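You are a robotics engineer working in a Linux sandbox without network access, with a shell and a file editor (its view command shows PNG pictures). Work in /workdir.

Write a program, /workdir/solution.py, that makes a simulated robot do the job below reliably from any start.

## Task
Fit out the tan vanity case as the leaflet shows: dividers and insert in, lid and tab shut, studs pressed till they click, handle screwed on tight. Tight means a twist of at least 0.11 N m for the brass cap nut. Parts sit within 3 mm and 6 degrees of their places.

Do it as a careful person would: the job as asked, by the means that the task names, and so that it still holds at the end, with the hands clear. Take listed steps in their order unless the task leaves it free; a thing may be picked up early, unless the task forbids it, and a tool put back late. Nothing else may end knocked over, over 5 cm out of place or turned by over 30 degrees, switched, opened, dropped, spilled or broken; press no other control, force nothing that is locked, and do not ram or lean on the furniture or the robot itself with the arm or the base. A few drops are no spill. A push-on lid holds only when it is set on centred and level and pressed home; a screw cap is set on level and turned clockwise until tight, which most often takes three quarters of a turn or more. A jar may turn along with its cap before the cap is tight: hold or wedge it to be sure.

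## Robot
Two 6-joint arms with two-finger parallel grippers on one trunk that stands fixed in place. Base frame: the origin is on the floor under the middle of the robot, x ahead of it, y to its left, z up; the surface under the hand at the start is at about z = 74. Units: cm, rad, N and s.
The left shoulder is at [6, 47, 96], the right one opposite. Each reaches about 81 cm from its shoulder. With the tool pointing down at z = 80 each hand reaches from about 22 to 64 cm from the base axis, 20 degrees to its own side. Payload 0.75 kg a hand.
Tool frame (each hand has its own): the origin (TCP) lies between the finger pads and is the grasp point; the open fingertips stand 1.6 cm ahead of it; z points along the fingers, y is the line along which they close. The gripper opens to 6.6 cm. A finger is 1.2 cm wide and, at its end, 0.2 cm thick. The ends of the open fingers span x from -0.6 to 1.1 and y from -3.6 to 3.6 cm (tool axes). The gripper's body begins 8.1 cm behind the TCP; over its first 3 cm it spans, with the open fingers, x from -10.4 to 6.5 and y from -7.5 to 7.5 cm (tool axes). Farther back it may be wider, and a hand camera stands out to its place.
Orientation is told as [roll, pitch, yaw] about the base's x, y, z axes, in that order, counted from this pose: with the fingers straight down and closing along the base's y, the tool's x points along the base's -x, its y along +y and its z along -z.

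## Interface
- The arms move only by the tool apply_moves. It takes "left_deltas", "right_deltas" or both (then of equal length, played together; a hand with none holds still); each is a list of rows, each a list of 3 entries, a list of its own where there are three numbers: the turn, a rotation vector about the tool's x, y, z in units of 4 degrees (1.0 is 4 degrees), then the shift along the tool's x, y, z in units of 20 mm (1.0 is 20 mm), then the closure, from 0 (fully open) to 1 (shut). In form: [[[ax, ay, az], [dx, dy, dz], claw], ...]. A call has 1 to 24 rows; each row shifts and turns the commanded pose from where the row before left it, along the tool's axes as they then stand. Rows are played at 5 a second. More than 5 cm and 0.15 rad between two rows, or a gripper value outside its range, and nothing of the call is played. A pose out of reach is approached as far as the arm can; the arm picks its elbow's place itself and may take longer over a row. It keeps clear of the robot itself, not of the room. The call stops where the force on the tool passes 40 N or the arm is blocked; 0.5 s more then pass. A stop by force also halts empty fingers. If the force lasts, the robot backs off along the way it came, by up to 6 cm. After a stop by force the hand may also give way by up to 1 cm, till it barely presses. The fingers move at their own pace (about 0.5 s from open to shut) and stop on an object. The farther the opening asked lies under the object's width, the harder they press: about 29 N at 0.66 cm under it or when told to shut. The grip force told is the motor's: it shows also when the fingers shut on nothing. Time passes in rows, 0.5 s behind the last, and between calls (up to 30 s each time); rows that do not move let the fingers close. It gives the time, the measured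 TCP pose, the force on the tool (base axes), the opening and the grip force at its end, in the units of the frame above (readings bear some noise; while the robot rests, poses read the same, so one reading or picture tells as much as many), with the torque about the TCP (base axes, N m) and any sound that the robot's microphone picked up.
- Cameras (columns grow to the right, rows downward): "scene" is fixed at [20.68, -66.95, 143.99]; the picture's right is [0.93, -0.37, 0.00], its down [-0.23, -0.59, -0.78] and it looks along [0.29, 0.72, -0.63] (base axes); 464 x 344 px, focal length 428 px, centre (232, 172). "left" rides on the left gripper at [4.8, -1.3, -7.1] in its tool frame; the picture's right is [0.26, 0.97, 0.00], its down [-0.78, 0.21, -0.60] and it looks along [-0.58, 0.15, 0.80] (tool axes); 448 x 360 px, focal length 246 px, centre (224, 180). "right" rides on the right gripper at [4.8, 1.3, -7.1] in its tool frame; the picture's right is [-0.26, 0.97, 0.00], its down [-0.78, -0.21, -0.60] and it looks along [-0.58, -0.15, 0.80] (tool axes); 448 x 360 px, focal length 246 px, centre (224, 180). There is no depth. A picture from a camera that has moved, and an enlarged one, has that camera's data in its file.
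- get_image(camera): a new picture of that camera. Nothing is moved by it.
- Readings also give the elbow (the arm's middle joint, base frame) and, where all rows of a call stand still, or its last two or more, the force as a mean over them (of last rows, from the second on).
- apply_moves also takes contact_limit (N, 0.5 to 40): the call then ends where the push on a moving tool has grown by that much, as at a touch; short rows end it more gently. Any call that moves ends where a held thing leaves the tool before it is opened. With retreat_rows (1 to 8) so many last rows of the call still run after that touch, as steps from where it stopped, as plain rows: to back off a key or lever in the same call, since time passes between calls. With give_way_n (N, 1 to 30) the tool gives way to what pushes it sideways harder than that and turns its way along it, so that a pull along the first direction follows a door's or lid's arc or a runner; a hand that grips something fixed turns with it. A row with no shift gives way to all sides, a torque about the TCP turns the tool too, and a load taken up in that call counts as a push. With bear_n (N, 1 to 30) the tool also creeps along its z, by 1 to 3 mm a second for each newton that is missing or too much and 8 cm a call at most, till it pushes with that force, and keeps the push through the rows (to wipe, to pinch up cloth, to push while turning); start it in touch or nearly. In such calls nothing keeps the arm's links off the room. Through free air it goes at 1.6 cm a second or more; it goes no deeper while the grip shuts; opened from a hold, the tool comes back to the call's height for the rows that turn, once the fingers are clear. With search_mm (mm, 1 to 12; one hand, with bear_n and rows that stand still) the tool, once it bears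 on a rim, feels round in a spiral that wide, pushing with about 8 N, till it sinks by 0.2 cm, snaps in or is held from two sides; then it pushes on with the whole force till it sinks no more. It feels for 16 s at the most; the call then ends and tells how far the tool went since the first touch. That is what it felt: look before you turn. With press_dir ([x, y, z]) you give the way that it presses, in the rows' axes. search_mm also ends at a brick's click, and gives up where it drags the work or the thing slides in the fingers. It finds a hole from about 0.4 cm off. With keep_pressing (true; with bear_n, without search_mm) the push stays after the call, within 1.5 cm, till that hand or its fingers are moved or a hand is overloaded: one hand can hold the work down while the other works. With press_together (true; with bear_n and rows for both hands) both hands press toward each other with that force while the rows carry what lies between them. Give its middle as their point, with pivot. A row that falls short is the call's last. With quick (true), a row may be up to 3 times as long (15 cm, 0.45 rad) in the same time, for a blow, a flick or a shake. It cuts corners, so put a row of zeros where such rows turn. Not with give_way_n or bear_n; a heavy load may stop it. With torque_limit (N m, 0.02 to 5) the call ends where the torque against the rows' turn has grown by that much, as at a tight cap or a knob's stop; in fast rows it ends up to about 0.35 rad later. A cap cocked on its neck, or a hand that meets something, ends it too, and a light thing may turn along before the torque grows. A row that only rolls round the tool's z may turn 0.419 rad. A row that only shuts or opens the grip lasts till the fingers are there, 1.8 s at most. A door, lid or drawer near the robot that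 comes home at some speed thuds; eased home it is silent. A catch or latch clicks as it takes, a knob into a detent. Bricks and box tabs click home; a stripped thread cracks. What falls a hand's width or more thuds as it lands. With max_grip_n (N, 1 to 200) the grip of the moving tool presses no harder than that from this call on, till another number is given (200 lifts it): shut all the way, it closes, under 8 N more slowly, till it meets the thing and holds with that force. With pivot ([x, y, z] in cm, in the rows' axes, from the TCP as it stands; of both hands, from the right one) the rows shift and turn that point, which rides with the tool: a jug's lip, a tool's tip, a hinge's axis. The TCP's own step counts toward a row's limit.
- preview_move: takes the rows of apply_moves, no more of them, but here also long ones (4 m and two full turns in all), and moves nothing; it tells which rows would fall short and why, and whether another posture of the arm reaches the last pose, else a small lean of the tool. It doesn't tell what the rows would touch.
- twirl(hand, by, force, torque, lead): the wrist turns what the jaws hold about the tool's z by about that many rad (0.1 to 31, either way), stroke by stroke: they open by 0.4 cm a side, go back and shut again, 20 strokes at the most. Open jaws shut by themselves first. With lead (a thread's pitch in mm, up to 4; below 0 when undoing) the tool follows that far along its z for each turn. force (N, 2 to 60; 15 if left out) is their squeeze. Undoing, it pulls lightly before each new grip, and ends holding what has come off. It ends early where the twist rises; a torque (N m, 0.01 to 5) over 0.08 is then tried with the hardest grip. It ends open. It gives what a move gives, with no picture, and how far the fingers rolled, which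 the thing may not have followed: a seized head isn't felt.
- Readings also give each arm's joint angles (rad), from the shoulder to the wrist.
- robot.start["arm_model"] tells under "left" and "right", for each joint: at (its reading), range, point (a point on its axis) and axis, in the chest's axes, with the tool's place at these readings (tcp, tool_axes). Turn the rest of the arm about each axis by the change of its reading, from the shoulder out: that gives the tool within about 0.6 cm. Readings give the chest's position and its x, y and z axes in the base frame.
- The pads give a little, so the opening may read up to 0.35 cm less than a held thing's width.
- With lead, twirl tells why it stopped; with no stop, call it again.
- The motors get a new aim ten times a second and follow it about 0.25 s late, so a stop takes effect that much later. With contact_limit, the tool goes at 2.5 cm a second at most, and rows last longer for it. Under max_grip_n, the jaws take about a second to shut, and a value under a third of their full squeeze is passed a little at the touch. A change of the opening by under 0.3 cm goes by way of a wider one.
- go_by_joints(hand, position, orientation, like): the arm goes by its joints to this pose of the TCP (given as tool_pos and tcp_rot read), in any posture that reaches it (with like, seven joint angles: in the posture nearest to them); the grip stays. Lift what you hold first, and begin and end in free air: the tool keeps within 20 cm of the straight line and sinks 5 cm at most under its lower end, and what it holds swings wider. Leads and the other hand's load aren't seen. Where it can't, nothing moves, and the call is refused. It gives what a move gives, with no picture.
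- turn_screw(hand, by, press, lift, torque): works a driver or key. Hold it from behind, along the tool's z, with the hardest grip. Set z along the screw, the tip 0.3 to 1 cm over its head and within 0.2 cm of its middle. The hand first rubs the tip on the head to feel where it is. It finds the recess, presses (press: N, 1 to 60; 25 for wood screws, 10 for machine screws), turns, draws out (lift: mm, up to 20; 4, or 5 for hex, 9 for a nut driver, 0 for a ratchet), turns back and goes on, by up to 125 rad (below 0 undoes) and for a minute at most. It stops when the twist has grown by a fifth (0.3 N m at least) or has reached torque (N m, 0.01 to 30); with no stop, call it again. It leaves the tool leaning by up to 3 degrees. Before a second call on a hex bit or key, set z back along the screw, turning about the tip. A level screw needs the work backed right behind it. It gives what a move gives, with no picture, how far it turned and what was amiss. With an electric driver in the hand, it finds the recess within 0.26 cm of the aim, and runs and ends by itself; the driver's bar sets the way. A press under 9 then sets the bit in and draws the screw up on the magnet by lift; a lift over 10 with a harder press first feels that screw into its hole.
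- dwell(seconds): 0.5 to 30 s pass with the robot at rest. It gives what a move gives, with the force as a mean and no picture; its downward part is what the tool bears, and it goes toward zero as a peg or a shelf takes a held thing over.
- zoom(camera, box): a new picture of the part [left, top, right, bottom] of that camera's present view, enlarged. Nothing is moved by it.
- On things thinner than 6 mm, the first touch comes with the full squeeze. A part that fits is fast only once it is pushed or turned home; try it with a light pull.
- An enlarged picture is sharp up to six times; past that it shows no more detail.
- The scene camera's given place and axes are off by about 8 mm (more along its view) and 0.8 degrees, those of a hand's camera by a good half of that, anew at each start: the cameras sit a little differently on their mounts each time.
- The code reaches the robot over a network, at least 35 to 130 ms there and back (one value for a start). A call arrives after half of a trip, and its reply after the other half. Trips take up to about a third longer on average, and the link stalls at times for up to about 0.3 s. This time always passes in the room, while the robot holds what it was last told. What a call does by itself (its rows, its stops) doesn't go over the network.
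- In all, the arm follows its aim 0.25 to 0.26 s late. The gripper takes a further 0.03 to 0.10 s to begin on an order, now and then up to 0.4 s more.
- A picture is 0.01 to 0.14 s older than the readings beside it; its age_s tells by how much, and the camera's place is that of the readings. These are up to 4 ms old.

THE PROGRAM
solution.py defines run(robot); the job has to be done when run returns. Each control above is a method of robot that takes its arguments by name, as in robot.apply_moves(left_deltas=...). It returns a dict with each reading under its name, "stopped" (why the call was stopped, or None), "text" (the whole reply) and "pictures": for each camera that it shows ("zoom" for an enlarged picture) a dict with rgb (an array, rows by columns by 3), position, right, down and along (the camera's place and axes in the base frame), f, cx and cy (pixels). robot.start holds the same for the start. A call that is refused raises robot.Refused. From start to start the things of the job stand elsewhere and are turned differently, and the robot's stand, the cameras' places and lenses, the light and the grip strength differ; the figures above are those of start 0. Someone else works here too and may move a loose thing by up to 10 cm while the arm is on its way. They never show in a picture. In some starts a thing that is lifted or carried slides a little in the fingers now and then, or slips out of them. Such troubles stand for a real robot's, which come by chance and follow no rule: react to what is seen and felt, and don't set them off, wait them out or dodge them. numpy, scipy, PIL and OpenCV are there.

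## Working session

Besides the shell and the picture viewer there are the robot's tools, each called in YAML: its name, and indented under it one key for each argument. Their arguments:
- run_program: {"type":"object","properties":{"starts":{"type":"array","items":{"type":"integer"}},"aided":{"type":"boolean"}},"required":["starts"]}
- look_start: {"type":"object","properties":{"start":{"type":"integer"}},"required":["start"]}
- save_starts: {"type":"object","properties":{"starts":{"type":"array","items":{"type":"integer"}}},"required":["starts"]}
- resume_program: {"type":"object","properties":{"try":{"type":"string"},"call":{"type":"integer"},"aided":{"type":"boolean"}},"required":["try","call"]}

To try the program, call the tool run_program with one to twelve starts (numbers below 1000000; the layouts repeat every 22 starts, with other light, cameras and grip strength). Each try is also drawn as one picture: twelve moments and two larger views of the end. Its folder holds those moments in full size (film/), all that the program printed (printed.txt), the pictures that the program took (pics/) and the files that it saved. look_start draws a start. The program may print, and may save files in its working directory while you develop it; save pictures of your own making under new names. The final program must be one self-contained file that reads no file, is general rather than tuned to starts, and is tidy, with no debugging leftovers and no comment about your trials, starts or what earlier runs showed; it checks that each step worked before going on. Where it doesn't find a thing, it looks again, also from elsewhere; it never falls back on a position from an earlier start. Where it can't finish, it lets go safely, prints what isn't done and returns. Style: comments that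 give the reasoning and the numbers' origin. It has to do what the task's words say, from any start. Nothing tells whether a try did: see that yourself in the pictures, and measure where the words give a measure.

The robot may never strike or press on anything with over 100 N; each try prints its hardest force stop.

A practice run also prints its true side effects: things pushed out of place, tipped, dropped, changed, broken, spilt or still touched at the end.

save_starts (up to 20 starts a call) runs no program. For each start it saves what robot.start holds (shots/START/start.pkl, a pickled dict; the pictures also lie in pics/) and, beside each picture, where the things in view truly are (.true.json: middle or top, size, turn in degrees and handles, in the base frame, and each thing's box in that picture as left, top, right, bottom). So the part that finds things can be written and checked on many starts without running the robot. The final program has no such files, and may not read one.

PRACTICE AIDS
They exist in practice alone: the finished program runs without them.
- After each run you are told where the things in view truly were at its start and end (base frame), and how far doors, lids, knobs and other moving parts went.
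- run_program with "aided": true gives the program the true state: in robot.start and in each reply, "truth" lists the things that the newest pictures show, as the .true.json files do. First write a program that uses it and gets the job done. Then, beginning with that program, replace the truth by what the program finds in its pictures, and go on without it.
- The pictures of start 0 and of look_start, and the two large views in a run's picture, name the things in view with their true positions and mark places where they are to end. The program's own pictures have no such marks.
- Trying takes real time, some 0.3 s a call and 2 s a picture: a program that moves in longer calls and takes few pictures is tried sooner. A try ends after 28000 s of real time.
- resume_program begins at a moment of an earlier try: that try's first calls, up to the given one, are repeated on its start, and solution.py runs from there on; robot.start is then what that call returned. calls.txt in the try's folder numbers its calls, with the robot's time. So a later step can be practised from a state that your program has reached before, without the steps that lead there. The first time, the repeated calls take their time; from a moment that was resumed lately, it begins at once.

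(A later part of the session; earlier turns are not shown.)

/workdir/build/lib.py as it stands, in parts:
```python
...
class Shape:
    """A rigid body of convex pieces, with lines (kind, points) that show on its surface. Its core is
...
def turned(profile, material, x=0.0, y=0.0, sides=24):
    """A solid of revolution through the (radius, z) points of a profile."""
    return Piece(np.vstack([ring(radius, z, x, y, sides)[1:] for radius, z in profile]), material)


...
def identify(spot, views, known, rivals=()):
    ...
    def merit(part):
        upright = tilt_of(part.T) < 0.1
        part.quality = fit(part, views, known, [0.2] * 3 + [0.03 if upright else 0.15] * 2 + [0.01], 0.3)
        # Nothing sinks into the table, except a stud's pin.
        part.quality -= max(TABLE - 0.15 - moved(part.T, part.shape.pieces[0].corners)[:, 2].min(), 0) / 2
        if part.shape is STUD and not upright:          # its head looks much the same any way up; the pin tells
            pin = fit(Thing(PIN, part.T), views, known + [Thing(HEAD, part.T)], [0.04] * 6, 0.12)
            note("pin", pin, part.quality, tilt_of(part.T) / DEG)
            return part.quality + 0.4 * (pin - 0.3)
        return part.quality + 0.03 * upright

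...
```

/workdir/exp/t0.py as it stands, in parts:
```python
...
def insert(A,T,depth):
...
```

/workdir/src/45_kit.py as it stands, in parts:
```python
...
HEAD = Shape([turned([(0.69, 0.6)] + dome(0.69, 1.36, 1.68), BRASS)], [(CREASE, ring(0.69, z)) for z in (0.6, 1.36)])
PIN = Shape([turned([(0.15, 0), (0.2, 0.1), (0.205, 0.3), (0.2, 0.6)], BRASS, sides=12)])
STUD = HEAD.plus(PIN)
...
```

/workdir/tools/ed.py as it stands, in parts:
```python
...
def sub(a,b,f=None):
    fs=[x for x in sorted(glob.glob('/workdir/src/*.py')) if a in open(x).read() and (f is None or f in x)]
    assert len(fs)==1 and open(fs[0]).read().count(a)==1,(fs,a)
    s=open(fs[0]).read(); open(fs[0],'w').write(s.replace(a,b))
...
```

```bash
cd /workdir; cat src/60_bench* src/50_fit*
```

```text
# ---------------------------------------------------------------- the bench, and ways across it

def clutter(views, known, spots):
    """Two maps of the table in cells of 1 cm: how high things of unknown shape stand, and where it is bare."""
    def judge(flat, darkest):
        def blocked(colours, expected):
            smooth = cv2.GaussianBlur(colours, (0, 0), 1.2)
            like, bright = materials(smooth), smooth.mean(2)
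            even = cv2.morphologyEx(bright, cv2.MORPH_GRADIENT, np.ones((3, 3))) < 0.14 * bright
            table = (like[..., GREY] > 0.3) & (bright > darkest) & (bright < 1.2) & even
            free = table | ndimage.binary_dilation((like[..., flat] > 0.3).any(2) | (expected != NOTHING), iterations=3)
            return cv2.morphologyEx(np.uint8(~free), cv2.MORPH_CLOSE, np.ones((9, 9))), np.ones_like(bright)
        return blocked

    def closed(values, size):
        return ndimage.grey_closing(values * 1.0, size)

    ground = np.c_[ROOM[:, :2], [TABLE + 0.5, TABLE + 1]]
    floor = Votes(views, known, ground, 1.0, judge([BRASS], 0.55))
    bare = floor.share[..., 0] < 0.55
    wood = votes_for(SEAT, views, known, ground, 1.0).share[..., 0] > 0.5
    wood = closed(ndimage.binary_opening(wood, np.ones((2, 2))), 5)
    # Space is free where pictures look through it at the table, at wood, at brass or at a known thing.
    blocked = Votes(views, known, ROOM + 1.5 * UP, 1.0, judge([WOOD, BRASS], 0)).share
    height = closed(np.cumprod(blocked > 0.72, 2).sum(2), 5)
    # Grey things show only by their outlines or by tracked spots, so whatever leaves a trace counts as
    # 5 cm high. The table's front edge and the shadows round known things don't.
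    on_table = np.maximum.accumulate(bare.mean(1) > 0.5).cumsum()[:, None] > 1
    crowded = (norm(spots[:, None] - spots) < 4).sum(1) > 2
    spots = spots[crowded & (np.min([thing.distance(spots) for thing in known], 0) > 2.5)]
    tops = np.zeros_like(height)
    cells = np.clip(np.rint(spots[:, :2] - ROOM[0, :2]).astype(int), 0, np.array(tops.shape) - 1)
    np.maximum.at(tops, tuple(cells.T), spots[:, 2] - TABLE)
    apart = np.min([thing.distance(floor.places + np.outer([0, 8, 16], UP)).min(2) for thing in known], 0) > 2.5
    trace = ((blocked[..., 0] > 0.5) | ~bare | (tops > 2.5)) & apart & on_table
    trace = closed(trace > ndimage.maximum_filter(wood, 5), 5)
    # Broad things hide the space above them. The spots tracked on them tell how high they really are.
    tops = np.maximum.accumulate(ndimage.maximum_filter(tops * trace, (3, 21)))
    height = np.clip(height, np.maximum(tops, 5), np.maximum(tops + 3, 9))
    return np.maximum(height * trace, wood) * on_table, on_table & (trace + wood == 0)


# The hand in the fingertips' frame: the rail that the fingers run on, the camera, the bracket opposite
# it and the motor, after the sizes that the task gives.
HAND = thinned(Shape([block((-2.3, 1.7), (-7.5, 7.5), (-11.6, -9.4), DARK),
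                      block((1.7, 6.3), (-3.2, 3.2), (-12, -8.7), DARK),
                      block((-11.8, -2.3), (-2.8, 2.8), (-15.6, -11.1), DARK),
                      block((-3.5, 3.5), (-3.5, 3.5), (-24, -11.6), DARK)]).edges[:, 0], 90)
FINGER_SKIN = np.vstack([FINGER[:4], thinned(FINGERS[0].edges[:, 0], 26)])
SAFE = 2.5                            # clearance that is ample for a move at speed
LIFT = np.array([0, -1, 0, 0, 1, 0])  # raises the hand by about 5 cm for 0.1 rad, and keeps its tilt


class Bench:
    """The known things on the table, and a field of distances from the table and all else."""

    def __init__(self):
        self.things, self.heights, self.field, self.bare = [], None, None, None

    def chart(self, views, spots):
        self.heights, bare = clutter(views, self.things, spots)
        solid = np.arange(-2.5, 40) < self.heights[..., None]
        self.field = (ndimage.distance_transform_edt(~solid) - ndimage.distance_transform_edt(solid)) + solid - 0.5
        self.bare = ndimage.distance_transform_edt(np.pad(bare, 1))[1:-1, 1:-1] - 0.5

    def others(self, *things):
        return [thing for thing in self.things if thing not in things]

    def height(self, points):
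        return ndimage.map_coordinates(self.heights, np.moveaxis(points[..., :2] - ROOM[0, :2], -1, 0), order=0)

    def bareness(self, points):
        """How far the table under each point is bare all round."""
        return ndimage.map_coordinates(self.bare, np.moveaxis(points[..., :2] - ROOM[0, :2], -1, 0), order=1)

    def distance(self, points, things):
        cells = np.moveaxis(points - [*ROOM[0, :2], TABLE - 2.5], -1, 0)
        out = np.minimum(ndimage.map_coordinates(self.field, cells, order=1, mode="nearest"), 3)
        # The robot's own deck and the arms' footings, as far as preview_move keeps the hand off them.
        x, y, z = np.moveaxis(points, -1, 0)
        out = np.min([out, np.maximum(x - 16.5, z - 83), np.maximum(np.hypot(x - 6, abs(y) - 47) - 9, z - 112)], 0)
        for thing in things:
            near = z < thing.middle[2] + thing.shape.radius + 3
            out[near] = np.minimum(out[near], thing.distance(points[near]))
        return out

    def clearances(self, arm, q, opening, things):
        """For each posture, the distances of points on the hand and forearm, and what each should have."""
        finger = FINGER_SKIN + [0, opening / 2, 0]
        skin = np.vstack([finger, finger * [1, -1, 1], HAND])
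        elbow, wrist = [moved(arm.base, joint) for joint in arm.chain(q + arm.flex(q))[:2]]
        forearm = np.linspace(wrist, elbow, 10, axis=1) - 4.5 * UP
        distances = self.distance(np.concatenate([moved(arm.tip(q), skin), forearm], 1), things)
        # The fingertips are placed to a millimetre and may brush the table; the rest is known more roughly.
        return distances, np.r_[np.interp(-skin[:, 2], [0, 3, 9], [0.1, 0.6, 1.0]), np.ones(10)]

    def effort(self, arm, T, opening, things):
        """How awkward each of a stack of fingertip poses is: 0 when easy, inf when impossible."""
        q = arm.solve(T)
        cost = strain(q)
        able = np.isfinite(cost)
        if able.any():
            distances, wanted = self.clearances(arm, q[able], opening, things)
            room = ((distances + 0.3) / (wanted + 0.3)).min(1)
            cost[able] += np.where(room > 0.35, 4 * np.maximum(1.4 - room, 0) ** 2, np.inf)
        return cost

    def route(self, arm, goal):
        """A joint path to a goal: straight if that is clear, else rising at the start and sinking at the end.
        Where neither does, as beside the open lid, branches grow at random from both ends till two can be joined."""
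        things, chance = self.others(arm.load), np.random.default_rng(0)

        def gaps(path):
            least = self.clearances(arm, path, max(arm.gap, arm.opening), things)[0].min(1)
            if arm.load:
                carried = moved(arm.tip(path) @ arm.hold, arm.load.shape.skin)
                least = np.minimum(least, self.distance(carried, things).min(1))
            return least

        def length(a, b):             # roughly in cm
            return norm((b - a) * [45, 45, 30, 20, 20, 8])

        def price(a, b):
            clear = gaps(densify(np.array([a, b]), 0.025))
            return length(a, b) * np.mean(1 + 3 * np.maximum(SAFE - clear, 0) ** 2) if clear.min() > floor else np.inf

        floor = min(0.8, gaps(np.array([arm.q, goal])).min() - 0.15)
        trees = [[(0, [arm.q])], [(0, [goal])]]         # each branch is its price and its postures
        for scatter in (0, 0.5, 1, 1, 1.5, 2):
            for tree, rise in itertools.product(trees, (0.06, 0.13, 0.22, 0.33, 0.46) + (0, 0.1, 0.3) * 8 * (scatter > 0)):
                cost, way = tree[chance.integers(len(tree)) if scatter else 0]
                stop = way[-1] + rise * LIFT + scatter * chance.normal(0, [0.1, 0.05, 0.15, 0, 0.1, 0.3])
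                stop = np.clip(stop, *(arm.limits + [0.03, -0.03]).T)
                cost += price(way[-1], stop) if stop[2] > 0.5 else np.inf
                tree += [(cost, way + [stop])] * int(cost < np.inf)
            pairs = [(a + b + length(out[-1], back[-1]), a + b, out, back) for a, out in trees[0] for b, back in trees[1]]
            pairs = [pairs[k] for k in chance.permutation(len(pairs))[:60]]
            best, lowest = None, np.inf
            for least, cost, out, back in sorted(pairs, key=lambda pair: pair[0]):
                if least < lowest and (cost := cost + price(out[-1], back[-1])) < lowest:
                    best, lowest = out + back[::-1], cost
            if best:
                return densify(np.array(best), 0.025)
        raise Setback("no clear way for the %s arm" % arm.name)

    def go(self, arm, T):
        goal = arm.solve(T)
        if np.isnan(goal).any():
            raise Setback("out of the %s arm's reach" % arm.name)
        arm.follow(self.route(arm, goal), 2.5 if arm.load else 3.5)

    def inspect(self, arm, thing, count=2, width=None):
        """Views of a thing from different sides. They show width cm, or else the thing with a margin."""
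        width = width or 2 * thing.shape.radius + 9
        if not arm.load:
            arm.opening = WIDEST
        heading, slant, far = [a.ravel() for a in np.meshgrid(np.arange(0, 360, 24) * DEG,
                                                              np.array([18, 32, 46, 58]) * DEG, [1, 1.3, 1.7])]
        # The thing is sighted 20 degrees off the fingers' line, where they leave the picture free.
        aim = (inv(arm.fingers) @ arm.mount)[:3, 3] + np.outer(far * np.clip(width, 16, 27), ry(-20 * DEG) @ UP)
        T = pose(rz(heading) @ ry(20 * DEG - slant) @ DOWN, thing.middle) @ pose(p=-aim)
        q, things = arm.solve(T), self.others(arm.load)
        cost = strain(q) / 3 + 1.5 * far + 2 * abs(slant - 0.65)
        points, sights = moved(thing.T, thing.shape.skin[:24]), np.zeros((len(T), 3))
        for k in np.flatnonzero(np.isfinite(cost)):
            camera = arm.tcp(q[k]) @ arm.mount
            rays, local = points - camera[:3, 3], moved(inv(camera), points)
            carried = [Thing(arm.load.shape, T[k] @ arm.hold)] if arm.load else []
            hand = fingers_at(T[k], arm.gap if arm.load else WIDEST) + carried
            seen = cast(camera[:3, 3], unit(rays), self.others(thing, arm.load) + hand)[0] > norm(rays) - 0.5
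            seen &= (abs(local[:, :2]) < local[:, 2:] * [0.88, 0.7]).all(1)       # the picture's half sizes over f
            room = min([self.clearances(arm, q[k:k + 1], WIDEST, things)[0].min()]
                       + [self.distance(moved(load.T, load.shape.skin), things).min() for load in carried])
            cost[k] += 6 * (1 - seen.mean()) if room > 2 and seen.any() else np.inf
            sights[k] = unit(rays.mean(0))
        views = []
        while len(views) < count and np.isfinite(cost.min()):
            k = np.nanargmin(cost + 0.3 * abs(q - arm.q).max(1))
            self.go(arm, T[k])
            views.append(snap(arm, thing.middle, width))
            cost += 12 * np.maximum(sights @ sights[k] - 0.55, 0)
        if not views:
            raise Setback("the %s hand can't get a view there" % arm.name)
        return views


def strain(q):
    """The cost of postures with the elbow nearly straight, the wrist nearly straight or a joint near its end."""
    excess = np.stack([(0.95 - q[..., 2]) / 0.3, (0.5 - q[..., 4]) / 0.25, (abs(q[..., 5]) - 2.6) / 0.25])
    return np.nan_to_num((np.maximum(excess, 0) ** 2).sum(0), nan=np.inf)


# ---------------------------------------------------------------- fitting shapes to pictures

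# Hue (degrees), saturation and brightness of the materials once the table counts as white. Each is told
# by where its range begins to hold, holds fully, begins to fade and has faded.
ANY = (-999, -998, 998, 999)
PALETTE = [(TAN, (11, 15, 23.5, 26), (0.2, 0.33, 0.82, 0.95), ANY),
           (CREAM, (27, 32, 41, 48), (0.1, 0.18, 0.47, 0.6), (0.2, 0.35, 9, 10)),
           (WINE, (-35, -18, 9, 17), (0.15, 0.28, 2, 3), ANY),
           (BRASS, (31, 34, 50, 62), (0.33, 0.5, 2, 3), ANY),
           (BRASS, (20, 25, 50, 62), (0.7, 0.8, 2, 3), ANY),        # where it mirrors wood or leather
           (WOOD, (23, 26, 31.5, 34), (0.25, 0.38, 0.68, 0.8), ANY),
           (DARK, ANY, (-2, -1, 0.3, 0.5), (-2, -1, 0.3, 0.45)),
           (GREY, ANY, (-2, -1, 0.1, 0.18), (0.3, 0.42, 9, 10))]
HSV_STEPS = [(np.arange(256) * 1.5 + 180) % 360 - 180, np.arange(256) / 255, np.arange(256) / 128]
LIKENESS = np.float32([[np.interp(steps, ranges[k], (0, 1, 1, 0)) for _, *ranges in PALETTE]
                       for k, steps in enumerate(HSV_STEPS)])


def materials(colours):
    """How much each colour of a white-balanced picture looks like each material, from 0 to 1."""
    hsv = cv2.split(cv2.convertScaleAbs(cv2.cvtColor(colours, cv2.COLOR_RGB2HSV) * np.float32([1 / 1.5, 255, 128])))
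    out = np.zeros((GREY + 1,) + colours.shape[:2], np.float32)
    for k, (material, *_) in enumerate(PALETTE):
        hue, saturation, value = [cv2.LUT(channel, table) for channel, table in zip(hsv, LIKENESS[:, k])]
        out[material] = np.maximum(out[material], hue * saturation * value)
    return np.moveaxis(out, 0, 2)


def outline(thing, view, others, most=260):
    """The points of a thing's outlines and lines that a view should show: where they are in the thing,
    their pixels, their outward normals in the picture, and the materials inside and outside."""
    edges, inside, eye = thing.shape.edges, thing.shape.kinds, view.camera[:3, 3]
    points = moved(thing.T, edges[:, 0])
    along, first, second = np.swapaxes(edges[:, 1:] @ thing.T[:3, :3].T, 0, 1)
    sight = points - eye
    rim = (first * sight).sum(1) * (second * sight).sum(1) < 0        # one face toward the eye, one away
    index = np.flatnonzero((rim | (inside < 0)) & view.holds(view.project(points)) & (view.local(points)[:, 2] > 3))
    index = index[np.linspace(0, len(index) - 1, min(len(index), 2 * most)).astype(int)]
    pixels, far, inside = view.project(points[index]), norm(sight[index]), inside[index]
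    out = np.cross(along[index], sight[index])
    out *= np.where((out * (first + second)[index]).sum(1) < 0, -1, 1)[:, None]
    normals = unit((out @ view.camera[:3, :3])[:, :2])
    probes = pixels + np.multiply.outer([-1.5, -0.2, 0.4, 2.5], normals)
    depth, material, number = [a.reshape(4, -1) for a in cast(eye, view.rays(probes).reshape(-1, 3), [thing] + others)]
    inside = np.where((inside == BRASS) & (material == BRASS).all(0) & (depth[3] > far + 0.15), CREASE, inside)
    shows = (number[:2] == 0).all(0) & np.where(
        inside < 0, depth[1] > far - 0.1,
        (material[:2] == inside).all(0) & (material[2:] != inside).all(0) & (depth[2:] > far - 0.5).all(0))
    return edges[index[shows], 0], pixels[shows], normals[shows], inside[shows], material[3, shows]


class Scan:
    """Short lines across a thing's expected edges in one view, and how edge-like each place on them is."""
    HALF = 10

    def __init__(self, thing, view, others, reach):
        self.points, pixels, self.normals, inside, outside = outline(thing, view, others)
        if len(pixels) < 4:
            return
        local = view.local(moved(thing.T, self.points))
        self.scale = view.f / np.median(local[:, 2])                 # pixels to the cm
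        self.step = max(reach * self.scale / self.HALF, 0.8)
        places = pixels[:, None] + self.normals[:, None] * self.step * np.arange(-self.HALF - 3, self.HALF + 4)[:, None]
        aside = self.normals[:, None] @ [[0, 1], [-1, 0]]
        picture = view.rgb / view.arm.white
        colours = sum(cv2.remap(picture, (places + s * aside).astype(np.float32), None, cv2.INTER_LINEAR,
                                borderMode=cv2.BORDER_REPLICATE) for s in (-1, 0, 1)) / 3

        def at(values, offset):
            return values[:, 3 + offset:values.shape[1] - 3 + offset]

        like, rows = materials(colours), np.arange(len(pixels))
        own, beyond = like[rows, :, inside], like[rows, :, outside]
        beyond = np.where(outside[:, None] < 0, 1 - own, np.maximum(beyond, 0.5 * (1 - own)))
        fitting = np.maximum(at(own, -1), at(own, -2)) * np.maximum(at(beyond, 2), at(beyond, 3))
        fitting[inside < 0] = 0.7
        change = norm(at(colours, 1) - at(colours, -1))
        # A seam is a pale thread: it stands out most in blue.
        blue, wide = ndimage.uniform_filter1d(colours[..., 2], 3), 2 + (0.1 * self.scale > 2.5 * self.step)
        thread = 3 * (at(blue, 0) - np.maximum(at(blue, wide), at(blue, -wide)))
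        change[inside == SEAM] = np.maximum(thread, 0)[inside == SEAM]
        contrast = (change / (at(colours, 0).mean(2) + 0.15)) ** 2
        self.score = contrast / (contrast + 0.15 ** 2) * (0.1 + 0.9 * fitting)
        before, after = np.roll(change, 1, 1), np.roll(change, -1, 1)
        self.peaks = np.where((change >= before) & (change > after), self.score, 0)
        self.peaks[:, [0, -1]] = 0
        between = np.clip((after - before) / (2 * np.maximum(2 * change - before - after, 1e-6)), -0.5, 0.5)
        self.places = np.arange(-self.HALF, self.HALF + 1) + between
        # How many steps each point moves along its line as the thing shifts or turns about its middle.
        pull = np.c_[self.normals, -(self.normals * local[:, :2]).sum(1) / local[:, 2]] * view.f / local[:, 2:]
        pull = pull @ view.camera[:3, :3].T @ thing.T[:3, :3] / self.step
        self.motion = np.c_[pull, np.cross(self.points - thing.shape.middle, pull)]


def fit(thing, views, others, spread, reach=0.5, hands=True):
    """Move a thing till its edges lie on those in the views. spread is how far it may be off, as three
    shifts and three turns along its own axes; reach how far to look for the edges. Returns the share of
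    its edges that were found, from 0 to 1, and sets thing.doubt to what is left of the spread."""
    middle, spread, total = shift(*thing.shape.middle), np.array(spread, float), np.zeros(6)
    chance = np.random.default_rng(0).normal(size=(400, 6)) * np.linspace(0, 1.2, 400)[:, None]
    others = [other for other in others if other is not thing]
    thing.doubt = spread
    for stage, span in enumerate([reach, reach / 2, min(reach / 4, 0.15), 0.08]):
        scans = [Scan(thing, view, others + fingers_in(view) * hands, span) for view in views]
        scans = [scan for scan in scans if len(scan.points) > 3]
        if not scans:
            return 0.0
        # Each view may also be shifted a little as a whole: the calibration is good to about 0.3 mm.
        J = np.c_[np.vstack([scan.motion for scan in scans]),
                  linalg.block_diag(*[scan.normals * scan.scale / scan.step for scan in scans])]
        firmness = np.r_[spread, [0.03] * 2 * len(scans)] ** -2
        places, peaks = np.vstack([scan.places for scan in scans]), np.vstack([scan.peaks for scan in scans])
        # The shapes are good to about 0.25 mm and an edge is found to half a step.
        error = np.concatenate([np.full(len(s.points), np.hypot(0.5, 0.025 * s.scale / s.step)) for s in scans])
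        x, rows = np.zeros(J.shape[1]), np.arange(len(J))
        if stage == 0:                # many poses are tried first, so as not to settle on a neighbouring edge
            trials = chance * np.minimum(spread, np.repeat([reach, reach / thing.shape.radius], 3) / 1.5)
            score = ndimage.gaussian_filter1d(np.pad(np.vstack([s.score for s in scans]), [(0, 0), (3, 3)]), 1.2)
            lands = np.clip(np.rint(J[:, :6] @ trials.T) + Scan.HALF + 3, 0, score.shape[1] - 1).astype(int)
            x[:6] = trials[score[rows[:, None], lands].sum(0).argmax()]
        for leeway in (4, 3, 2.2, 1.8, 1.5, 1.5):
            miss = places - (J @ x)[:, None]
            match = peaks * np.exp(-0.5 * (miss / (leeway * error[:, None])) ** 2)
            best = match.argmax(1)
            miss, match = miss[rows, best], match[rows, best]
            weight = match / (2 * error) ** 2             # neighbouring points err alike, so each counts less
            H = J.T @ (J * weight[:, None]) + np.diag(firmness)
            x += np.linalg.solve(H, J.T @ (weight * miss) - firmness * np.r_[total + x[:6], x[6:]])
        thing.T, total = thing.T @ middle @ twist(x[:6]) @ inv(middle), total + x[:6]
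    thing.doubt = np.sqrt(np.diag(inv(H))[:6])
    return match.sum() / (len(match) + 3)
```

```bash
cd /workdir; cat tools/br.py tools/stock.py tools/ed.py; cat build/dev.py
```

```text
from dev import *
D=undump('/workdir/tmp/brass.pkl'); K={'stud':STUD,'nut':NUT,'collar':COLLAR}; Q={}; t0=time.time()
for e in D[int(os.environ['P'])::2]:
    if len(e['views'])<2: continue
    sp=brass_spots(e['views'],e['known'],around(e['c'],3.0)); t=e['true']; k=t and K.get(t['name'].split()[-1])
    N=[]; lib.note=lambda *a:N.append(a[1:])
    p=identify(sp[0] if len(sp) else e['c'],e['views'],e['known'])
    ok=k is p.shape and abs(tilt_of(p.T)/DEG-(t.get('tilt') or 0))<12
    Q.setdefault((t['name'].split()[-1]+('*' if (t.get('tilt') or 0)>10 else '')) if t else 'none',[]).append(round(float(p.quality),2))
    if k is STUD and N: Q.setdefault('pin'+'*'*((t.get('tilt') or 0)>10),[]).append(round(float(max(N,key=lambda n:n[1]+.4*n[0])[0]),2))
    if k and (not ok or p.quality<.5 or not len(sp)): print(e['tag'],len(sp),'ok' if ok else 'WRONG',brief(p),t['name'],t['centre'],t.get('tilt'))
for k,v in Q.items(): print(k,sorted(v))
print(time.time()-t0)
from dev import *
for r in RUNS[int(os.environ['K'])::2]:
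    arms,V,X,tr=survey(r); W=Watcher.__new__(Watcher); W.arms=W.left,W.right=arms; W.bench=Bench(); W.fitted={}; W.foreign=[]; W.missed={}; W.spots=X
    for A in arms: A.load=A.hold=None
    t0=time.time(); W.take_stock(V); th=true_things(tr); o=[]
    for t in W.loose(*BRASSES):
        u=min(th,key=lambda u:norm(u.middle-t.middle)); o.append((LET.get(u.shape,'?')+('%d'%u.tilt if u.tilt else '') if norm(u.middle-t.middle)<1.5 else '-')+':%s%.0f %.2f'%(LET[t.shape],tilt_of(t.T)/DEG,t.quality))
    print(r,' | '.join(o),'%.0f s'%(time.time()-t0)); dump(W,'/workdir/tmp/w_%s.pkl'%r)
    h=(W.bench.field<0).sum(2)-3; c=cv2.applyColorMap(np.clip(np.sqrt(h/25)*255,0,255).astype(np.uint8),cv2.COLORMAP_JET); c[(h==0)&(W.bench.bare<0)]=0; c=cv2.resize(c,None,fx=5,fy=5,interpolation=0)
    m=mosaic(V); k=cv2.resize(np.uint8(W.bench.bare<0),None,fx=5,fy=5,interpolation=0)>0; m[k]=m[k]//3+c[k]//3*2; cv2.imwrite('/workdir/tmp/map_%s.png'%r,m)
import re,glob
def sub(a,b,f=None):
    fs=[x for x in sorted(glob.glob('/workdir/src/*.py')) if a in open(x).read() and (f is None or f in x)]
    assert len(fs)==1 and open(fs[0]).read().count(a)==1,(fs,a)
    s=open(fs[0]).read(); open(fs[0],'w').write(s.replace(a,b))
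def func(name,new,f=None):
    "replace a whole def (method or function) by new text"
    pat=re.compile(r'^( *)def %s\(.*?\n(?=\n*(?:\1(?![ \n])|[^ \n]|\Z))'%name,re.S|re.M)
    fs=[x for x in sorted(glob.glob('/workdir/src/*.py')) if re.search(r'^ {0,4}def %s\('%name,open(x).read(),re.M) and (f is None or f in x)]
    assert len(fs)==1,(fs,name)
    L=open(fs[0]).read().split('\n'); i=next(k for k,l in enumerate(L) if re.match(r' {0,4}def %s\('%name,l)); ind=len(L[i])-len(L[i].lstrip()); j=i+1
    while j<len(L) and (not L[j].strip() or len(L[j])-len(L[j].lstrip())>ind): j+=1
    while not L[j-1].strip(): j-=1
    new=new.strip('\n')
    L[i:j+(0 if new else 1)]=new.split('\n') if new else []; open(fs[0],'w').write('\n'.join(L))
import sys,os,glob,pickle,time,json
sys.path.insert(0,'/workdir/build')
import lib
from lib import *
np.set_printoptions(precision=2,suppress=True,linewidth=200)
lib.note=lambda *a:None
def TP(x,y,z,yaw=0,pit=0,rol=0): return pose(rz(yaw*DEG)@ry(pit*DEG)@rx(rol*DEG)@DOWN,[x,y,z])
class Stub: pass
def load(d,arms=None):
    "views of a run, with the arms given or fresh ones"
    d='/workdir/runs/'+d; log=pickle.load(open(d+'/log.pkl','rb'))
    if arms is None:
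        R=Stub(); R.start=log[0][2]; arms=[Arm(R,h) for h in('left','right')]
        for A in arms: A.robot=None
    fs=sorted((f for f in glob.glob(d+'/pics/*.png') if int(os.path.basename(f).split('_')[0])>0),key=lambda f:int(os.path.basename(f).split('_')[0]))
    fs=fs[len(fs)-sum(bool(r['pictures']) for n,k,r in log[1:]):]
    V=[];i=0
    for n,k,r in log:
        if 'left_tool_pos' in r:
            for A in arms: A.read(r)
        if r['pictures'] and n!='start':
            f=fs[i]; i+=1
            if k['camera']=='scene': continue
            p=dict(list(r['pictures'].values())[0]); p['rgb']=cv2.imread(f)[...,::-1].copy()
            v=View(arms[k['camera']=='right'],p); v.file=f; v.n=int(os.path.basename(f).split('_')[0]); v.truth=r.get('truth'); V.append(v)
    return arms,V,log
def survey(d,fresh=False):
    f='/workdir/tmp/sv_%s.pkl'%d
    if os.path.exists(f) and not fresh: return pickle.load(open(f,'rb'))
    arms,V,log=load(d); V=V[:38]
    for A in arms: A.white=table_colour([v for v in V if v.arm is A])
    X=calibrate(arms,V); tr={}
    for n,k,r in log:
        for t in r.get('truth') or []: tr[(t['name'],)+tuple(np.round(t['centre']))]=t
    out=(arms,V,X,list(tr.values())); pickle.dump(out,open(f,'wb')); return out
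RUNS=['025_start%d'%s for s in(0,1,2,6,7,8,9,10)]+['004_start3','004_start5']
STAND = Shape([block((-5, 5), (-3.6, 3.6), (0, 0.6), WOOD)]+ [block((-3.5, 3.5), (y - 0.25, y + 0.25), (0.6, 2), WOOD) for y in (-2.7, -1.7, 1.7, 2.7)])
def true_things(tr,case=OPEN):
    K={'vanity case':(case,3.9,0),'long divider':(LONG,2.2,0),'short divider':(SHORT,2.2,0),'insert':(INSERT,1.3,0),'leather handle':(HANDLE,1.5,0),'collar':(COLLAR,.35,0),'cap nut':(NUT,1,0),'corner stud':(STUD,.85,0),'divider stand':(STAND,1,90)}
    out=[]
    for t in tr:
        for k,(s,h,a) in K.items():
            if t['name'].endswith(k):
                th=Thing(s,pose(rz(((t.get('yaw') or 0)+a)*DEG),np.array(t['centre'])-[0,0,h])); th.name=k; th.tilt=t.get('tilt') or 0; out.append(th)
    return out
def draw(v,things,k=2):
    im=cv2.resize(v.rgb[...,::-1],None,fx=k,fy=k,interpolation=cv2.INTER_CUBIC); im=np.clip(im*(150/v.arm.white.max()),0,255).astype(np.uint8); al=things+fingers_in(v)
    for th in al:
        e=th.shape.edges; P=moved(th.T,e[:,0]); r=P-v.camera[:3,3]; f=np.einsum('nkj,nj->nk',e[:,2:]@th.T[:3,:3].T,r)
        m=((f[:,0]*f[:,1]<0)|(th.shape.kinds<0))&v.holds(v.project(P))
        if not m.any(): continue
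        d,_,_=cast(v.camera[:3,3],unit(r[m]),al)
        for u in v.project(P[m][d>norm(r[m])-0.15]): cv2.circle(im,tuple(np.round(((u+.5)*k-.5)*16).astype(int).tolist()),14,(0,255,0),-1,cv2.LINE_AA,4)
    cv2.putText(im,str(getattr(v,'n','')),(3,14),0,.5,(0,255,255)); return im
def sheet(ims,cols,f='/workdir/tmp/m.png'):
    ims=list(ims); ims+=[ims[0]*0]*(-len(ims)%cols); cv2.imwrite(f,np.vstack([np.hstack(ims[i:i+cols]) for i in range(0,len(ims),cols)]))
def tune(make,p0,sets,names=None,iters=4,reach=0.3,sig=0.15):
    """Fit shape parameters. sets: list of (thing, views, others, spread, hands). Edge points are assumed to keep to their plane."""
    p=np.array(p0,float)
    for it in range(iters):
        sh=make(p); alt=[make(p+0.02*e) for e in np.eye(len(p))]; H=np.eye(len(p))/sig**2; g=-(p-p0)/sig**2; Q=[]
        for t,views,others,spread,hands in sets:
            t.shape=sh; Q.append(fit(t,views,others,spread,reach,hands)); A=[];B=[];r=[];w=[]
            for v in views:
                o=[x for x in others if x is not t]+fingers_in(v)*hands; s=Scan(t,v,o,reach)
                if len(s.points)<4: continue
                m=s.peaks*np.exp(-.5*(s.places*s.step/max(s.scale*reach/(it+1.5),1.2))**2); b=m.argmax(1); rows=np.arange(len(b))
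                u=v.project(moved(t.T,s.points)); cols=[]
                for a in [sh]+alt:
                    P=moved(t.T,a.edges[:,0]); f=np.einsum('nkj,nj->nk',a.edges[:,2:]@t.T[:3,:3].T,P-v.camera[:3,3]); k=(f[:,0]*f[:,1]<0)|(a.kinds<0)
                    d=norm(s.points[:,None]-a.edges[k,0][None]); j=d.argmin(1); cols.append(np.clip(((v.project(P[k][j])-u)*s.normals).sum(1)/s.step/0.02,-2*s.scale/s.step,2*s.scale/s.step))
                A.append(np.array(cols[1:]).T); B.append(s.motion); r.append(s.places[rows,b]); w.append(m[rows,b]/np.hypot(.5,.025*s.scale/s.step)**2/4)
            if not A: continue
            A,B,r,w=np.vstack(A),np.vstack(B),np.concatenate(r),np.concatenate(w)
            Bi=inv(B.T@(B*w[:,None])+np.diag(np.array(spread,float)**-2)); AB=A.T@(B*w[:,None])
            H+=A.T@(A*w[:,None])-AB@Bi@AB.T; g+=A.T@(w*r)-AB@Bi@(B.T@(w*r))
        p=p+np.linalg.solve(H,g); print('q %.3f'%np.mean(Q),np.round(p,3).tolist())
    print('sd',np.round(np.sqrt(np.diag(inv(H))),3).tolist())
    for t,*_ in sets: t.shape=make(p)
    return p
def crop(v,p,h=3.5):
    u=v.project(p); s=v.f/v.local(p)[2]*h*2/150
    im=cv2.warpAffine(v.rgb[...,::-1],np.array([[s,0,u[0]-75*s],[0,s,u[1]-75*s]]),(150,150),flags=cv2.INTER_CUBIC|cv2.WARP_INVERSE_MAP); return np.clip(im*(150/v.arm.white.max()),0,255).astype(np.uint8)
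def mosaic(V,k=5):
    g=np.stack(np.meshgrid(np.arange(ROOM[0,0],ROOM[1,0],1/k)-.4,np.arange(ROOM[0,1],ROOM[1,1],1/k)-.4,[74.],indexing='ij'),-1)[:,:,0]; o=[]
    for v in V:
        u=v.project(g); im=cv2.remap(v.rgb/v.arm.white,u.astype(np.float32),None,1); im[~v.holds(u)|(im.max(2)<.35)]=np.nan; o.append(im)
    import warnings; warnings.simplefilter('ignore')
    return np.clip(np.nan_to_num(np.nanmedian(o,0))[...,::-1]*150,0,255).astype(np.uint8)

from harness import dump,undump,LET
def replay(run,h='left'):
    "per call: (index, aim, q, reply)"
    log=pickle.load(open('/workdir/runs/%s/log.pkl'%run,'rb')); R=Stub(); R.start=log[0][2]; A=Arm(R,h); out={}
    for i,(n,k,r) in enumerate(log):
        if n!='apply_moves': continue
        for a,t,c in k.get(h+'_deltas',[]): A.command=A.command@pose(turn(np.array(a)*4*DEG),np.array(t)*2)
        A.read(r)
        if r['stopped']: A.resync()
        out[i]=(A.unchain(A.command),A.q.copy(),r)
    return A,out
def topmap(J,k=6,extra=()):
    b=J.bench; im=np.full(b.heights.shape+(3,),200,np.uint8); im[b.bare>0]=255; im[b.heights>0]=(150,200,230); im[b.heights>2]=np.clip(200-b.heights[b.heights>2,None]*8,0,255)
    im=cv2.resize(im,None,fx=k,fy=k,interpolation=cv2.INTER_NEAREST); C={TAN:(40,100,180),CREAM:(150,220,220),WINE:(40,20,130),BRASS:(0,170,200),WOOD:(60,120,140),DARK:(0,0,0)}
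    px=lambda P:np.int32((P[...,[1,0]]-ROOM[0,[1,0]]+.5)*k)
    for t in list(b.things)+list(extra):
        for p in t.shape.pieces: cv2.polylines(im,[cv2.convexHull(px(moved(t.T,p.corners)))],True,C[p.material],1)
        if t.shape in BRASSES: cv2.putText(im,LET[t.shape],tuple((px(t.middle)+6).tolist()),0,.4,(255,0,0))
    for y in range(-50,61,10): cv2.putText(im,str(y),tuple(px(np.array([18,y-1])).tolist()),0,.35,(0,0,0))
    for x in range(20,75,10): cv2.putText(im,str(x),tuple(px(np.array([x+.7,-58])).tolist()),0,.35,(0,0,0))
    return im
def state(run,n):
    "the job at the last checkpoint before call n"
    return undump([f for f in sorted(glob.glob('/workdir/runs/%s/ck_*.pkl'%run)) if int(f[-8:-4])<=max(n,80)][-1])[0]
_logs={}
def views_of(run,a,b,J):
    "views of the calls a..b, through J's calibration"
    d='/workdir/runs/'+run
    if run not in _logs: _logs.clear(); _logs[run]=pickle.load(open(d+'/log.pkl','rb'))
    log=_logs[run]; fs=sorted((f for f in glob.glob(d+'/pics/*.png') if int(os.path.basename(f).split('_')[0])>0),key=lambda f:int(os.path.basename(f).split('_')[0]))
    idx=[i for i,(n,k,r) in enumerate(log) if i and r['pictures']]; V=[]
    for i,f in zip(idx,fs[len(fs)-len(idx):]):
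        if a<=i<=b:
            n,k,r=log[i]; A=J.arms[k['camera']=='right']; A.read(next(x[2] for x in log[i::-1] if 'left_tool_pos' in x[2]))
            v=View(A,dict(list(r['pictures'].values())[0],rgb=cv2.imread(f)[...,::-1].copy())); v.n=i; v.truth=r.get('truth'); V.append(v)
    return V
def notes(run,word):
    return [(int(l.split()[0][1:]),l) for l in open('/workdir/runs/%s/out.txt'%run) if l[0]=='#' and l.split()[2]==word]
def brief(t): return '%s%s t%d q%.2f'%(LET[kind_of(t)],t.middle.round(1),tilt_of(t.T)/DEG,t.quality) if t else '-'
```

```bash
cd /workdir; python - <<'E'
import sys; sys.path.insert(0,'/workdir/tools')
from ed import *
sub("PIN = Shape([turned([(0.15, 0), (0.2, 0.1), (0.205, 0.3), (0.2, 0.6)], BRASS, sides=12)])","PIN = Shape([turned([(0.11, 0), (0.17, 0.1), (0.175, 0.3), (0.17, 0.6)], BRASS, sides=12)])")
sub("return part.quality + 0.4 * (pin - 0.3)","return part.quality + 0.8 * (pin - 0.28)")
E
sed -i 's/n\[1\]+.4\*n\[0\]/n[1]+.8*n[0]/' tools/br.py; tools/mk; cd build; (P=0 python - <../tools/br.py > ../tmp/b0 2>&1 &  P=1 python - <../tools/br.py > ../tmp/b1 2>&1; wait); cat ../tmp/b0 ../tmp/b1
```

```text
029.5#495 6 ok N[ 45.9 -12.4  76. ] t0 q0.48 brass cap nut [45.5, -12.5, 76.0] 0
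029.6#715 1 ok N[31.3  7.8 75.2] t0 q0.46 brass cap nut [31.4, 7.6, 75.0] 0
031.2#489 1 ok S[45.5 22.7 83.9] t89 q0.43 brass corner stud [46.0, 22.5, 83.9] 90
031.3#421 2 ok S[21.1 -5.3 72.1] t1 q-0.86 brass corner stud [23.0, -4.4, 74.8] 0
031.3#733 3 ok N[ 26.2 -15.1  75. ] t0 q0.48 brass cap nut [26.9, -15.2, 75.0] 0
stud [-0.86, 0.55, 0.61, 0.61, 0.62, 0.63, 0.64, 0.64, 0.65, 0.65, 0.65, 0.65, 0.66, 0.66, 0.66, 0.66, 0.66, 0.66, 0.66, 0.67, 0.68, 0.68, 0.71, 0.73]
pin [0.03, 0.03, 0.1, 0.1, 0.11, 0.11, 0.12, 0.15, 0.15, 0.15, 0.16, 0.16, 0.19, 0.19, 0.2, 0.2, 0.21, 0.21, 0.22, 0.25, 0.26, 0.29, 0.32]
stud* [0.43, 0.53, 0.54, 0.58, 0.61, 0.63, 0.64, 0.68]
pin* [0.42, 0.51, 0.53, 0.57, 0.62, 0.63, 0.63, 0.67]
collar [0.61, 0.61, 0.62, 0.63, 0.64, 0.65, 0.66, 0.66, 0.66, 0.68, 0.68, 0.69, 0.69, 0.69, 0.7]
nut [0.46, 0.48, 0.48, 0.51, 0.53, 0.53, 0.55, 0.55, 0.56, 0.56, 0.56, 0.56, 0.58, 0.59, 0.62, 0.63]
none [-1.94, -1.81, -1.0, 0.28]
bearing [0.18, 0.28, 0.3, 0.31, 0.32, 0.33]
45.79800200462341
029.6#1005 1 WRONG S[41.9 26.4 85.6] t1 q0.28 brass cap nut [42.2, 25.9, 85.3] 0
031.1#276 3 ok S[23.3  2.5 74.8] t0 q0.47 brass corner stud [23.3, 2.4, 74.8] 0
031.11#576 3 ok N[39.7  0.3 76. ] t0 q0.46 brass cap nut [39.9, 0.4, 76.0] 0
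031.2#576 1 ok S[45.5 22.7 83.9] t89 q0.42 brass corner stud [46.0, 22.5, 83.9] 90
031.2#823 2 ok N[ 47.4 -11.9  75. ] t0 q0.50 brass cap nut [47.7, -12.1, 75.0] 0
031.3#348 3 ok S[22.2 -6.2 71.6] t0 q-1.12 brass corner stud [23.0, -4.4, 74.8] 0
031.3#500 0 ok S[22.3 -4.3 74.9] t0 q0.26 brass corner stud [23.0, -4.4, 74.8] 0
stud [-1.12, 0.26, 0.47, 0.57, 0.63, 0.64, 0.64, 0.64, 0.65, 0.65, 0.65, 0.66, 0.67, 0.67, 0.68, 0.69, 0.7, 0.7, 0.7, 0.71, 0.72]
pin [0.04, 0.05, 0.05, 0.11, 0.12, 0.14, 0.16, 0.2, 0.2, 0.21, 0.21, 0.22, 0.22, 0.23, 0.26, 0.28, 0.3, 0.32, 0.34, 0.39]
none [0.06, 0.07, 0.28, 0.61, 0.75]
stud* [0.42, 0.55, 0.56, 0.62, 0.62, 0.63, 0.67]
pin* [0.4, 0.4, 0.41, 0.46, 0.47, 0.6, 0.61]
nut [0.28, 0.46, 0.5, 0.52, 0.54, 0.54, 0.55, 0.55, 0.56, 0.56, 0.57, 0.57, 0.58, 0.6, 0.67]
collar [0.61, 0.62, 0.63, 0.64, 0.64, 0.65, 0.66, 0.66, 0.66, 0.67, 0.67, 0.68, 0.69, 0.7]
bearing [0.21, 0.22, 0.24, 0.24, 0.24, 0.31, 0.33, 0.34]
nut* [0.58, 0.59]
52.092053174972534
```

```bash
cd /workdir; cat src/70_hands*
```

```text
# ---------------------------------------------------------------- taking hold and setting down

def pinches(places, headings, tilts, depth):
    """Fingertip poses in a part's frame that pinch it at places, with their tilts (degrees) about the line
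    along which the fingers close. The tips go depth beyond the place; less when tilted, as a corner dips."""
    rows = list(itertools.product(places, headings, tilts))
    poses = [pose(rz(heading * DEG) @ ry(tilt * DEG) @ DOWN, place)
             @ shift(z=depth - 0.25 * abs(np.sin(tilt * DEG)) * (abs(tilt) < 50)) for place, heading, tilt in rows]
    return np.array(poses)


ALL_ROUND = range(0, 360, 30)
SLANTS = (0, -10, 10, -20, 20, -30, 30, -40, 40)
ANY_SLANT = SLANTS + tuple(s * tilt for s in (-1, 1) for tilt in (45, 55, 65, 90, 115, 130, 140, 150))
# For each part: its width between the fingers and the ways to pinch it. Dividers are held a little off
# their middle: the long one has its notch there, and the short one then shows its end to the camera.
GRIPS = {
    LONG: (0.4, pinches([(x, 0, 3.3) for x in (-1.2, 1.2)], (0, 180), SLANTS, 0.5)),
    SHORT: (0.4, np.vstack([pinches([(-s, 0, 3.3)], [90 - 90 * s], SLANTS, 0.5) for s in (-1, 1)])),
    INSERT: (1.32, pinches([(0, y, 1.9) for y in (0, -1.3, 1.3)], (90, 270), SLANTS, 0.6)),
    HANDLE: (1.52, pinches([(0, 0, 2.65)], (0, 180), SLANTS, 0.55)),
    STUD: (1.38, pinches([(0, 0, 1.1)], ALL_ROUND, ANY_SLANT, 0.25)),
    COLLAR: (2.8, pinches([(0, 0, 0.42)], ALL_ROUND, SLANTS + (-48, 48), 0.25)),
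    # A nut that is to be spun must sit on the last joint's axis, which misses the fingertips' middle.
    NUT: (1.76, np.vstack([pinches([(0, 0, 0.7)], ALL_ROUND, [0], 0.35) @ shift(0.28),
                           pinches([(0, 0, 0.7)], ALL_ROUND, ANY_SLANT[1:], 0.45)])),
}
# Trials for a held part: how far it has sunk and swung, the spreads of both, and a handicap.
HOLD_TRIALS = [(0, 0, 0.08, 0.02, 0), (0, 0, 0.4, 0.03, 0.04), (0, 0, 0.4, 0.2, 0.08), (0.7, 0, 0.4, 0.1, 0.07),
               (0.2, -0.6, 0.3, 0.2, 0.12), (0.2, 0.6, 0.3, 0.2, 0.12)]
HOVER = 3.5                           # how far the fingertips stand back before they close in, and after


def likenesses(kind):
    """The turns that leave a part as it is."""
    return pose(rz(np.array(ALL_ROUND if kind in BRASSES else [0, 180]) * DEG))


def turned_to(T, way):
    """The pose of a round part, turned about its axis till its y points as nearly as can be a given way."""
    x, y, _ = way @ T[:3, :3]
    return T @ pose(rz(np.arctan2(-x, y)))


class Handler(Watcher):
    """Picks parts up, carries them and sets them down."""

    def visit(self, arm, T, opening, things, rise):
        """The effort of having the fingertips at each pose T, of coming in along the fingers and of rising."""
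        cost = self.bench.effort(arm, T, opening, things)
        for aside in (T @ shift(z=-HOVER), shift(z=rise) @ T):
            able = np.isfinite(cost)
            cost[able] += self.bench.effort(arm, aside[able], opening, things) / 2 if able.any() else 0
        return cost

    def grips(self, arm, part, things):
        """The best ways to take hold of a part as it lies: costs, poses in its frame, and openings."""
        kind = kind_of(part)
        if kind is COLLAR and part.T[2, 2] < 0:
            part.T = part.T @ pose(rx(np.pi), 2 * COLLAR.middle)
        if kind in BRASSES and 0.2 < tilt_of(part.T) < 2.9:
            part.T = turned_to(part.T, np.cross(UP, part.T[:3, 2]))
        width, G = GRIPS[kind]
        G = G[((part.T @ G)[:, 2, 2] < -0.55) & (abs(part.T @ G)[:, 2, 1] < 0.3)]
        rise = 3.0 if kind in STOOD else 2.0
        wide, narrow = [self.visit(arm, part.T @ G, width + room, things, rise) for room in (1.8, 0.7)]
        cost = np.minimum(wide, narrow + 0.7) + (tilt_of(part.T @ G @ pose(DOWN)) / 0.6) ** 2
        best = np.argsort(cost)[:min(np.isfinite(cost).sum(), 36)]
        return cost[best], G[best], width + np.where(wide < narrow + 0.7, 1.8, 0.7)[best]

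    def plan(self, arm, part, targets, extra=0.0, things=None, most_tilt=np.pi):
        """The easiest way for an arm to bring a part to one of the target poses, each with an extra
        cost: its cost, the grip, the opening and the target."""
        cost, G, openings = self.grips(arm, part, self.bench.others(part))
        tilts = tilt_of(G @ pose(DOWN))
        keep = tilts < most_tilt
        if not keep.any() or not len(targets):
            return np.inf, None, None, None
        T = targets @ G[keep, None]
        rough = cost[keep, None] + (tilt_of(T @ pose(DOWN)) / 0.4) ** 2 + extra
        pairs = np.unravel_index(np.argsort(rough + strain(arm.solve(T)), axis=None)[:300], rough.shape)
        total = rough[pairs] + self.visit(arm, T[pairs], GRIPS[kind_of(part)][0] + 0.8,
                                          self.bench.others(part) + (things or []), 2.5)
        grip, target = pairs[0][total.argmin()], pairs[1][total.argmin()]
        return total.min(), G[keep][grip], openings[keep][grip], targets[target]

    def pick(self, arm, part, G, opening, width):
        """Take hold of a part. The last picture shows whether it is still where it was."""
        self.use(arm).opening = min(opening + 2.5, WIDEST)
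        self.bench.go(arm, part.T @ G @ shift(z=-HOVER))
        before, view = part.T, snap(arm, (part.T @ G)[:3, 3], 5 * part.shape.radius + 2)
        quality = fit(part, [view], self.bench.things, [0.15, 0.15, 0.05, 0.01, 0.01, 0.01], 0.4)
        note("hover", round(quality, 2), gap_between(before, part.T) * [10, 10, 10, 57, 57, 57], part)
        if quality < max(0.25, part.quality / 2) or norm((part.T - before)[:3, 3]) > 0.45:
            raise Setback("the %s is not where it was" % NAMES[kind_of(part)])
        arm.grip(opening)
        arm.glide(part.T @ G @ shift(z=-0.5), 0.8)
        arm.settle(part.T @ G, 0.07, 5)
        gap = arm.grip(0)
        note("grip", gap)
        if not -0.4 < gap - width < 0.2 or gap < 0.12:                # the pads give by up to 0.35 cm
            raise Setback("the fingers shut to %.2f cm, not on the %s" % (gap, NAMES[kind_of(part)]))
        if part.shape in STOOD.values():
            self.bench.things.append(Thing(SEAT, part.T))
        # The closing fingers centre the part and square it to their faces.
        x, _, z, _, pitch, _ = gap_between(np.eye(4), inv(arm.tip()) @ part.T @ G)
        arm.load, arm.hold, part.shape = part, pose(ry(pitch), [x, 0, z]) @ inv(G), kind_of(part)

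    def lift(self, arm, part, G, opening):
        self.pick(arm, part, G, opening, GRIPS[kind_of(part)][0])
        arm.glide(shift(z=3.0 if part.shape in STOOD else 2.0) @ arm.tip())

    def check_hold(self, arm, view):
        """Measure how the part sits in the fingers. It can slide along their faces and turn between them.
        The farther a trial strays from what was believed, the better it must fit the picture."""
        part, tip = arm.load, view.camera @ inv(arm.mount) @ arm.fingers
        start = turned_to(tip @ arm.hold, tip[:3, 1]) if part.shape in BRASSES else tip @ arm.hold
        across, results = abs(tip[:3, 1] @ start[:3, :3]) > 0.7, [(0.2, start)]
        for sunk, swung, slide, swing, handicap in HOLD_TRIALS:
            part.T = tip @ pose(ry(swung), sunk * UP) @ inv(tip) @ start
            spread = np.r_[np.where(across, 0.04, slide), np.where(across, swing, 0.012)]
            results.append((fit(part, [view], self.bench.things, spread, 0.25 + slide) - handicap, part.T))
        _, part.T = max(results, key=lambda result: result[0])
        note("hold", np.array([r[0] for r in results[1:]]), gap_between(inv(tip) @ start, inv(tip) @ part.T)[[0, 2, 4]] * [10, 10, 57], part)
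        arm.hold = inv(tip) @ part.T

    def let_go(self, arm):
        """Open a little and draw back along the fingers."""
        if arm.load:
            arm.load.T, arm.load = arm.tip() @ arm.hold, None
        arm.press(0, 2)               # so that a push that is left doesn't make the hand jump
        arm.grip(min(arm.gap + 1.0, WIDEST))
        arm.glide(arm.tip() @ shift(z=-HOVER), 0.7)

    def free_places(self, part, things):
        """Poses in which a part can be left on the bare table for the left hand, and their costs."""
        places = np.mgrid[20:60:2.0, -14:52:2.0, TABLE:TABLE + 1].reshape(3, -1).T
        kind = kind_of(part)
        T = pose(rz(np.arange(0, 1 if kind in BRASSES else 180, 30) * DEG), places[:, None]).reshape(-1, 4, 4)
        cost = 2 * strain(self.left.solve(pose(DOWN, T[:, :3, 3] + UP))) + 0.03 * norm(T[:, :3, 3] - part.middle)
        skin = moved(T, kind.skin)
        room = np.min([self.bench.bareness(skin)] + [thing.distance(skin + up * UP, 6.0) + up / 6 for up in (0, 12)
                                                     for thing in self.bench.others(part) + things], (0, 2))
        cost += np.where(room > 1, 0.15 * (6 - np.minimum(room, 6)) ** 2, np.inf)
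        return T, cost

    def relay(self, part, things=()):
        """Move a loose part to where the left hand can take it well, clear also of the further things.
        One that lies on its side is stood up on the way, and one on its head is laid down."""
        kind, tipped, things = kind_of(part), tilt_of(part.T), list(things)
        places, costs = self.free_places(part, things)
        # A nut rights itself from a good lean, as it is as wide as it is high; a stud on its pin does not.
        leans = {0: 0} if tipped < 0.3 else {0: 0, 12: 0.5, 22: 1.5} if kind is not STUD else {0: 0, 90: 4}
        leans = {80: 0, 90: 0, 100: 0.5} if tipped > 2.2 and kind in (STUD, NUT) else leans
        rests = np.array([pose(ry(lean * DEG), -(kind.corners @ ry(lean * DEG)[2]).min() * UP) for lean in leans])
        plans = []
        for arm in self.arms:
            reach = np.maximum(norm((places[:, :3, 3] - arm.shoulder)[:, :2]) - 53, 0)
            best = np.argsort(costs + (reach / 5) ** 2)[:14]
            targets = places[best, None, None] @ likenesses(kind)[:, None] @ rests
            extra = costs[best, None, None] + np.zeros(targets.shape[:3]) + list(leans.values())
            plans.append((arm, *self.plan(arm, part, targets.reshape(-1, 4, 4), extra.ravel(), things)))
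        arm, cost, G, opening, target = min(plans, key=lambda plan: plan[1])
        if np.isinf(cost):
            part.troubles += 1
            raise Setback("neither hand can take the %s" % NAMES[kind])
        note("relay", arm.name, cost, target[:3, 3], tilt_of(target) / DEG, tilt_of(G @ pose(DOWN)) / DEG)
        self.lift(arm, part, G, opening)
        self.set_down(arm, target)

    def set_down(self, arm, target):
        self.bench.go(arm, shift(z=2.5) @ target @ inv(arm.hold))
        self.check_hold(arm, snap(arm, arm.tip()[:3, 3], 5 * arm.load.shape.radius))
        if arm.load.shape in BRASSES:
            target = turned_to(target, (arm.tip() @ arm.hold)[:3, 1])
        T = target @ inv(arm.hold)
        arm.glide(shift(z=0.5) @ T)
        arm.dip(T, 0.1)
        self.let_go(arm)

    def put_aside(self, arm):
        """Stand what a hand holds on the bare table."""
        places, costs = self.free_places(arm.load, [])
        best = np.argsort(costs)[:30]
        T = places[best, None] @ likenesses(arm.load.shape)
        cost = self.visit(arm, T @ inv(arm.hold), arm.gap + 1, self.bench.others(arm.load), 2.5) + costs[best, None]
        self.set_down(arm, T.reshape(-1, 4, 4)[cost.argmin()])

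    def fetch(self, kind, seats, most_tilt=np.pi):
        """Get a part into the left hand, held so that it can be brought to one of the poses in the case."""
        for patience in (5, 9, 16, 30):                 # an awkward grip is put up with if relaying didn't help
            part = self.locate(kind)
            cost, G, opening, _ = self.plan(self.left, part, self.case.T @ seats, most_tilt=most_tilt)
            note("fetch", cost, G is not None and tilt_of(G @ pose(DOWN)) / DEG)
            if cost < patience + 12 * (kind not in BRASSES) + 30 * (kind in STOOD):      # dividers can't stand alone
                return self.lift(self.left, part, G, opening)
            self.relay(part)
        raise Setback("the %s can't be taken as it must be held" % NAMES[kind])
```

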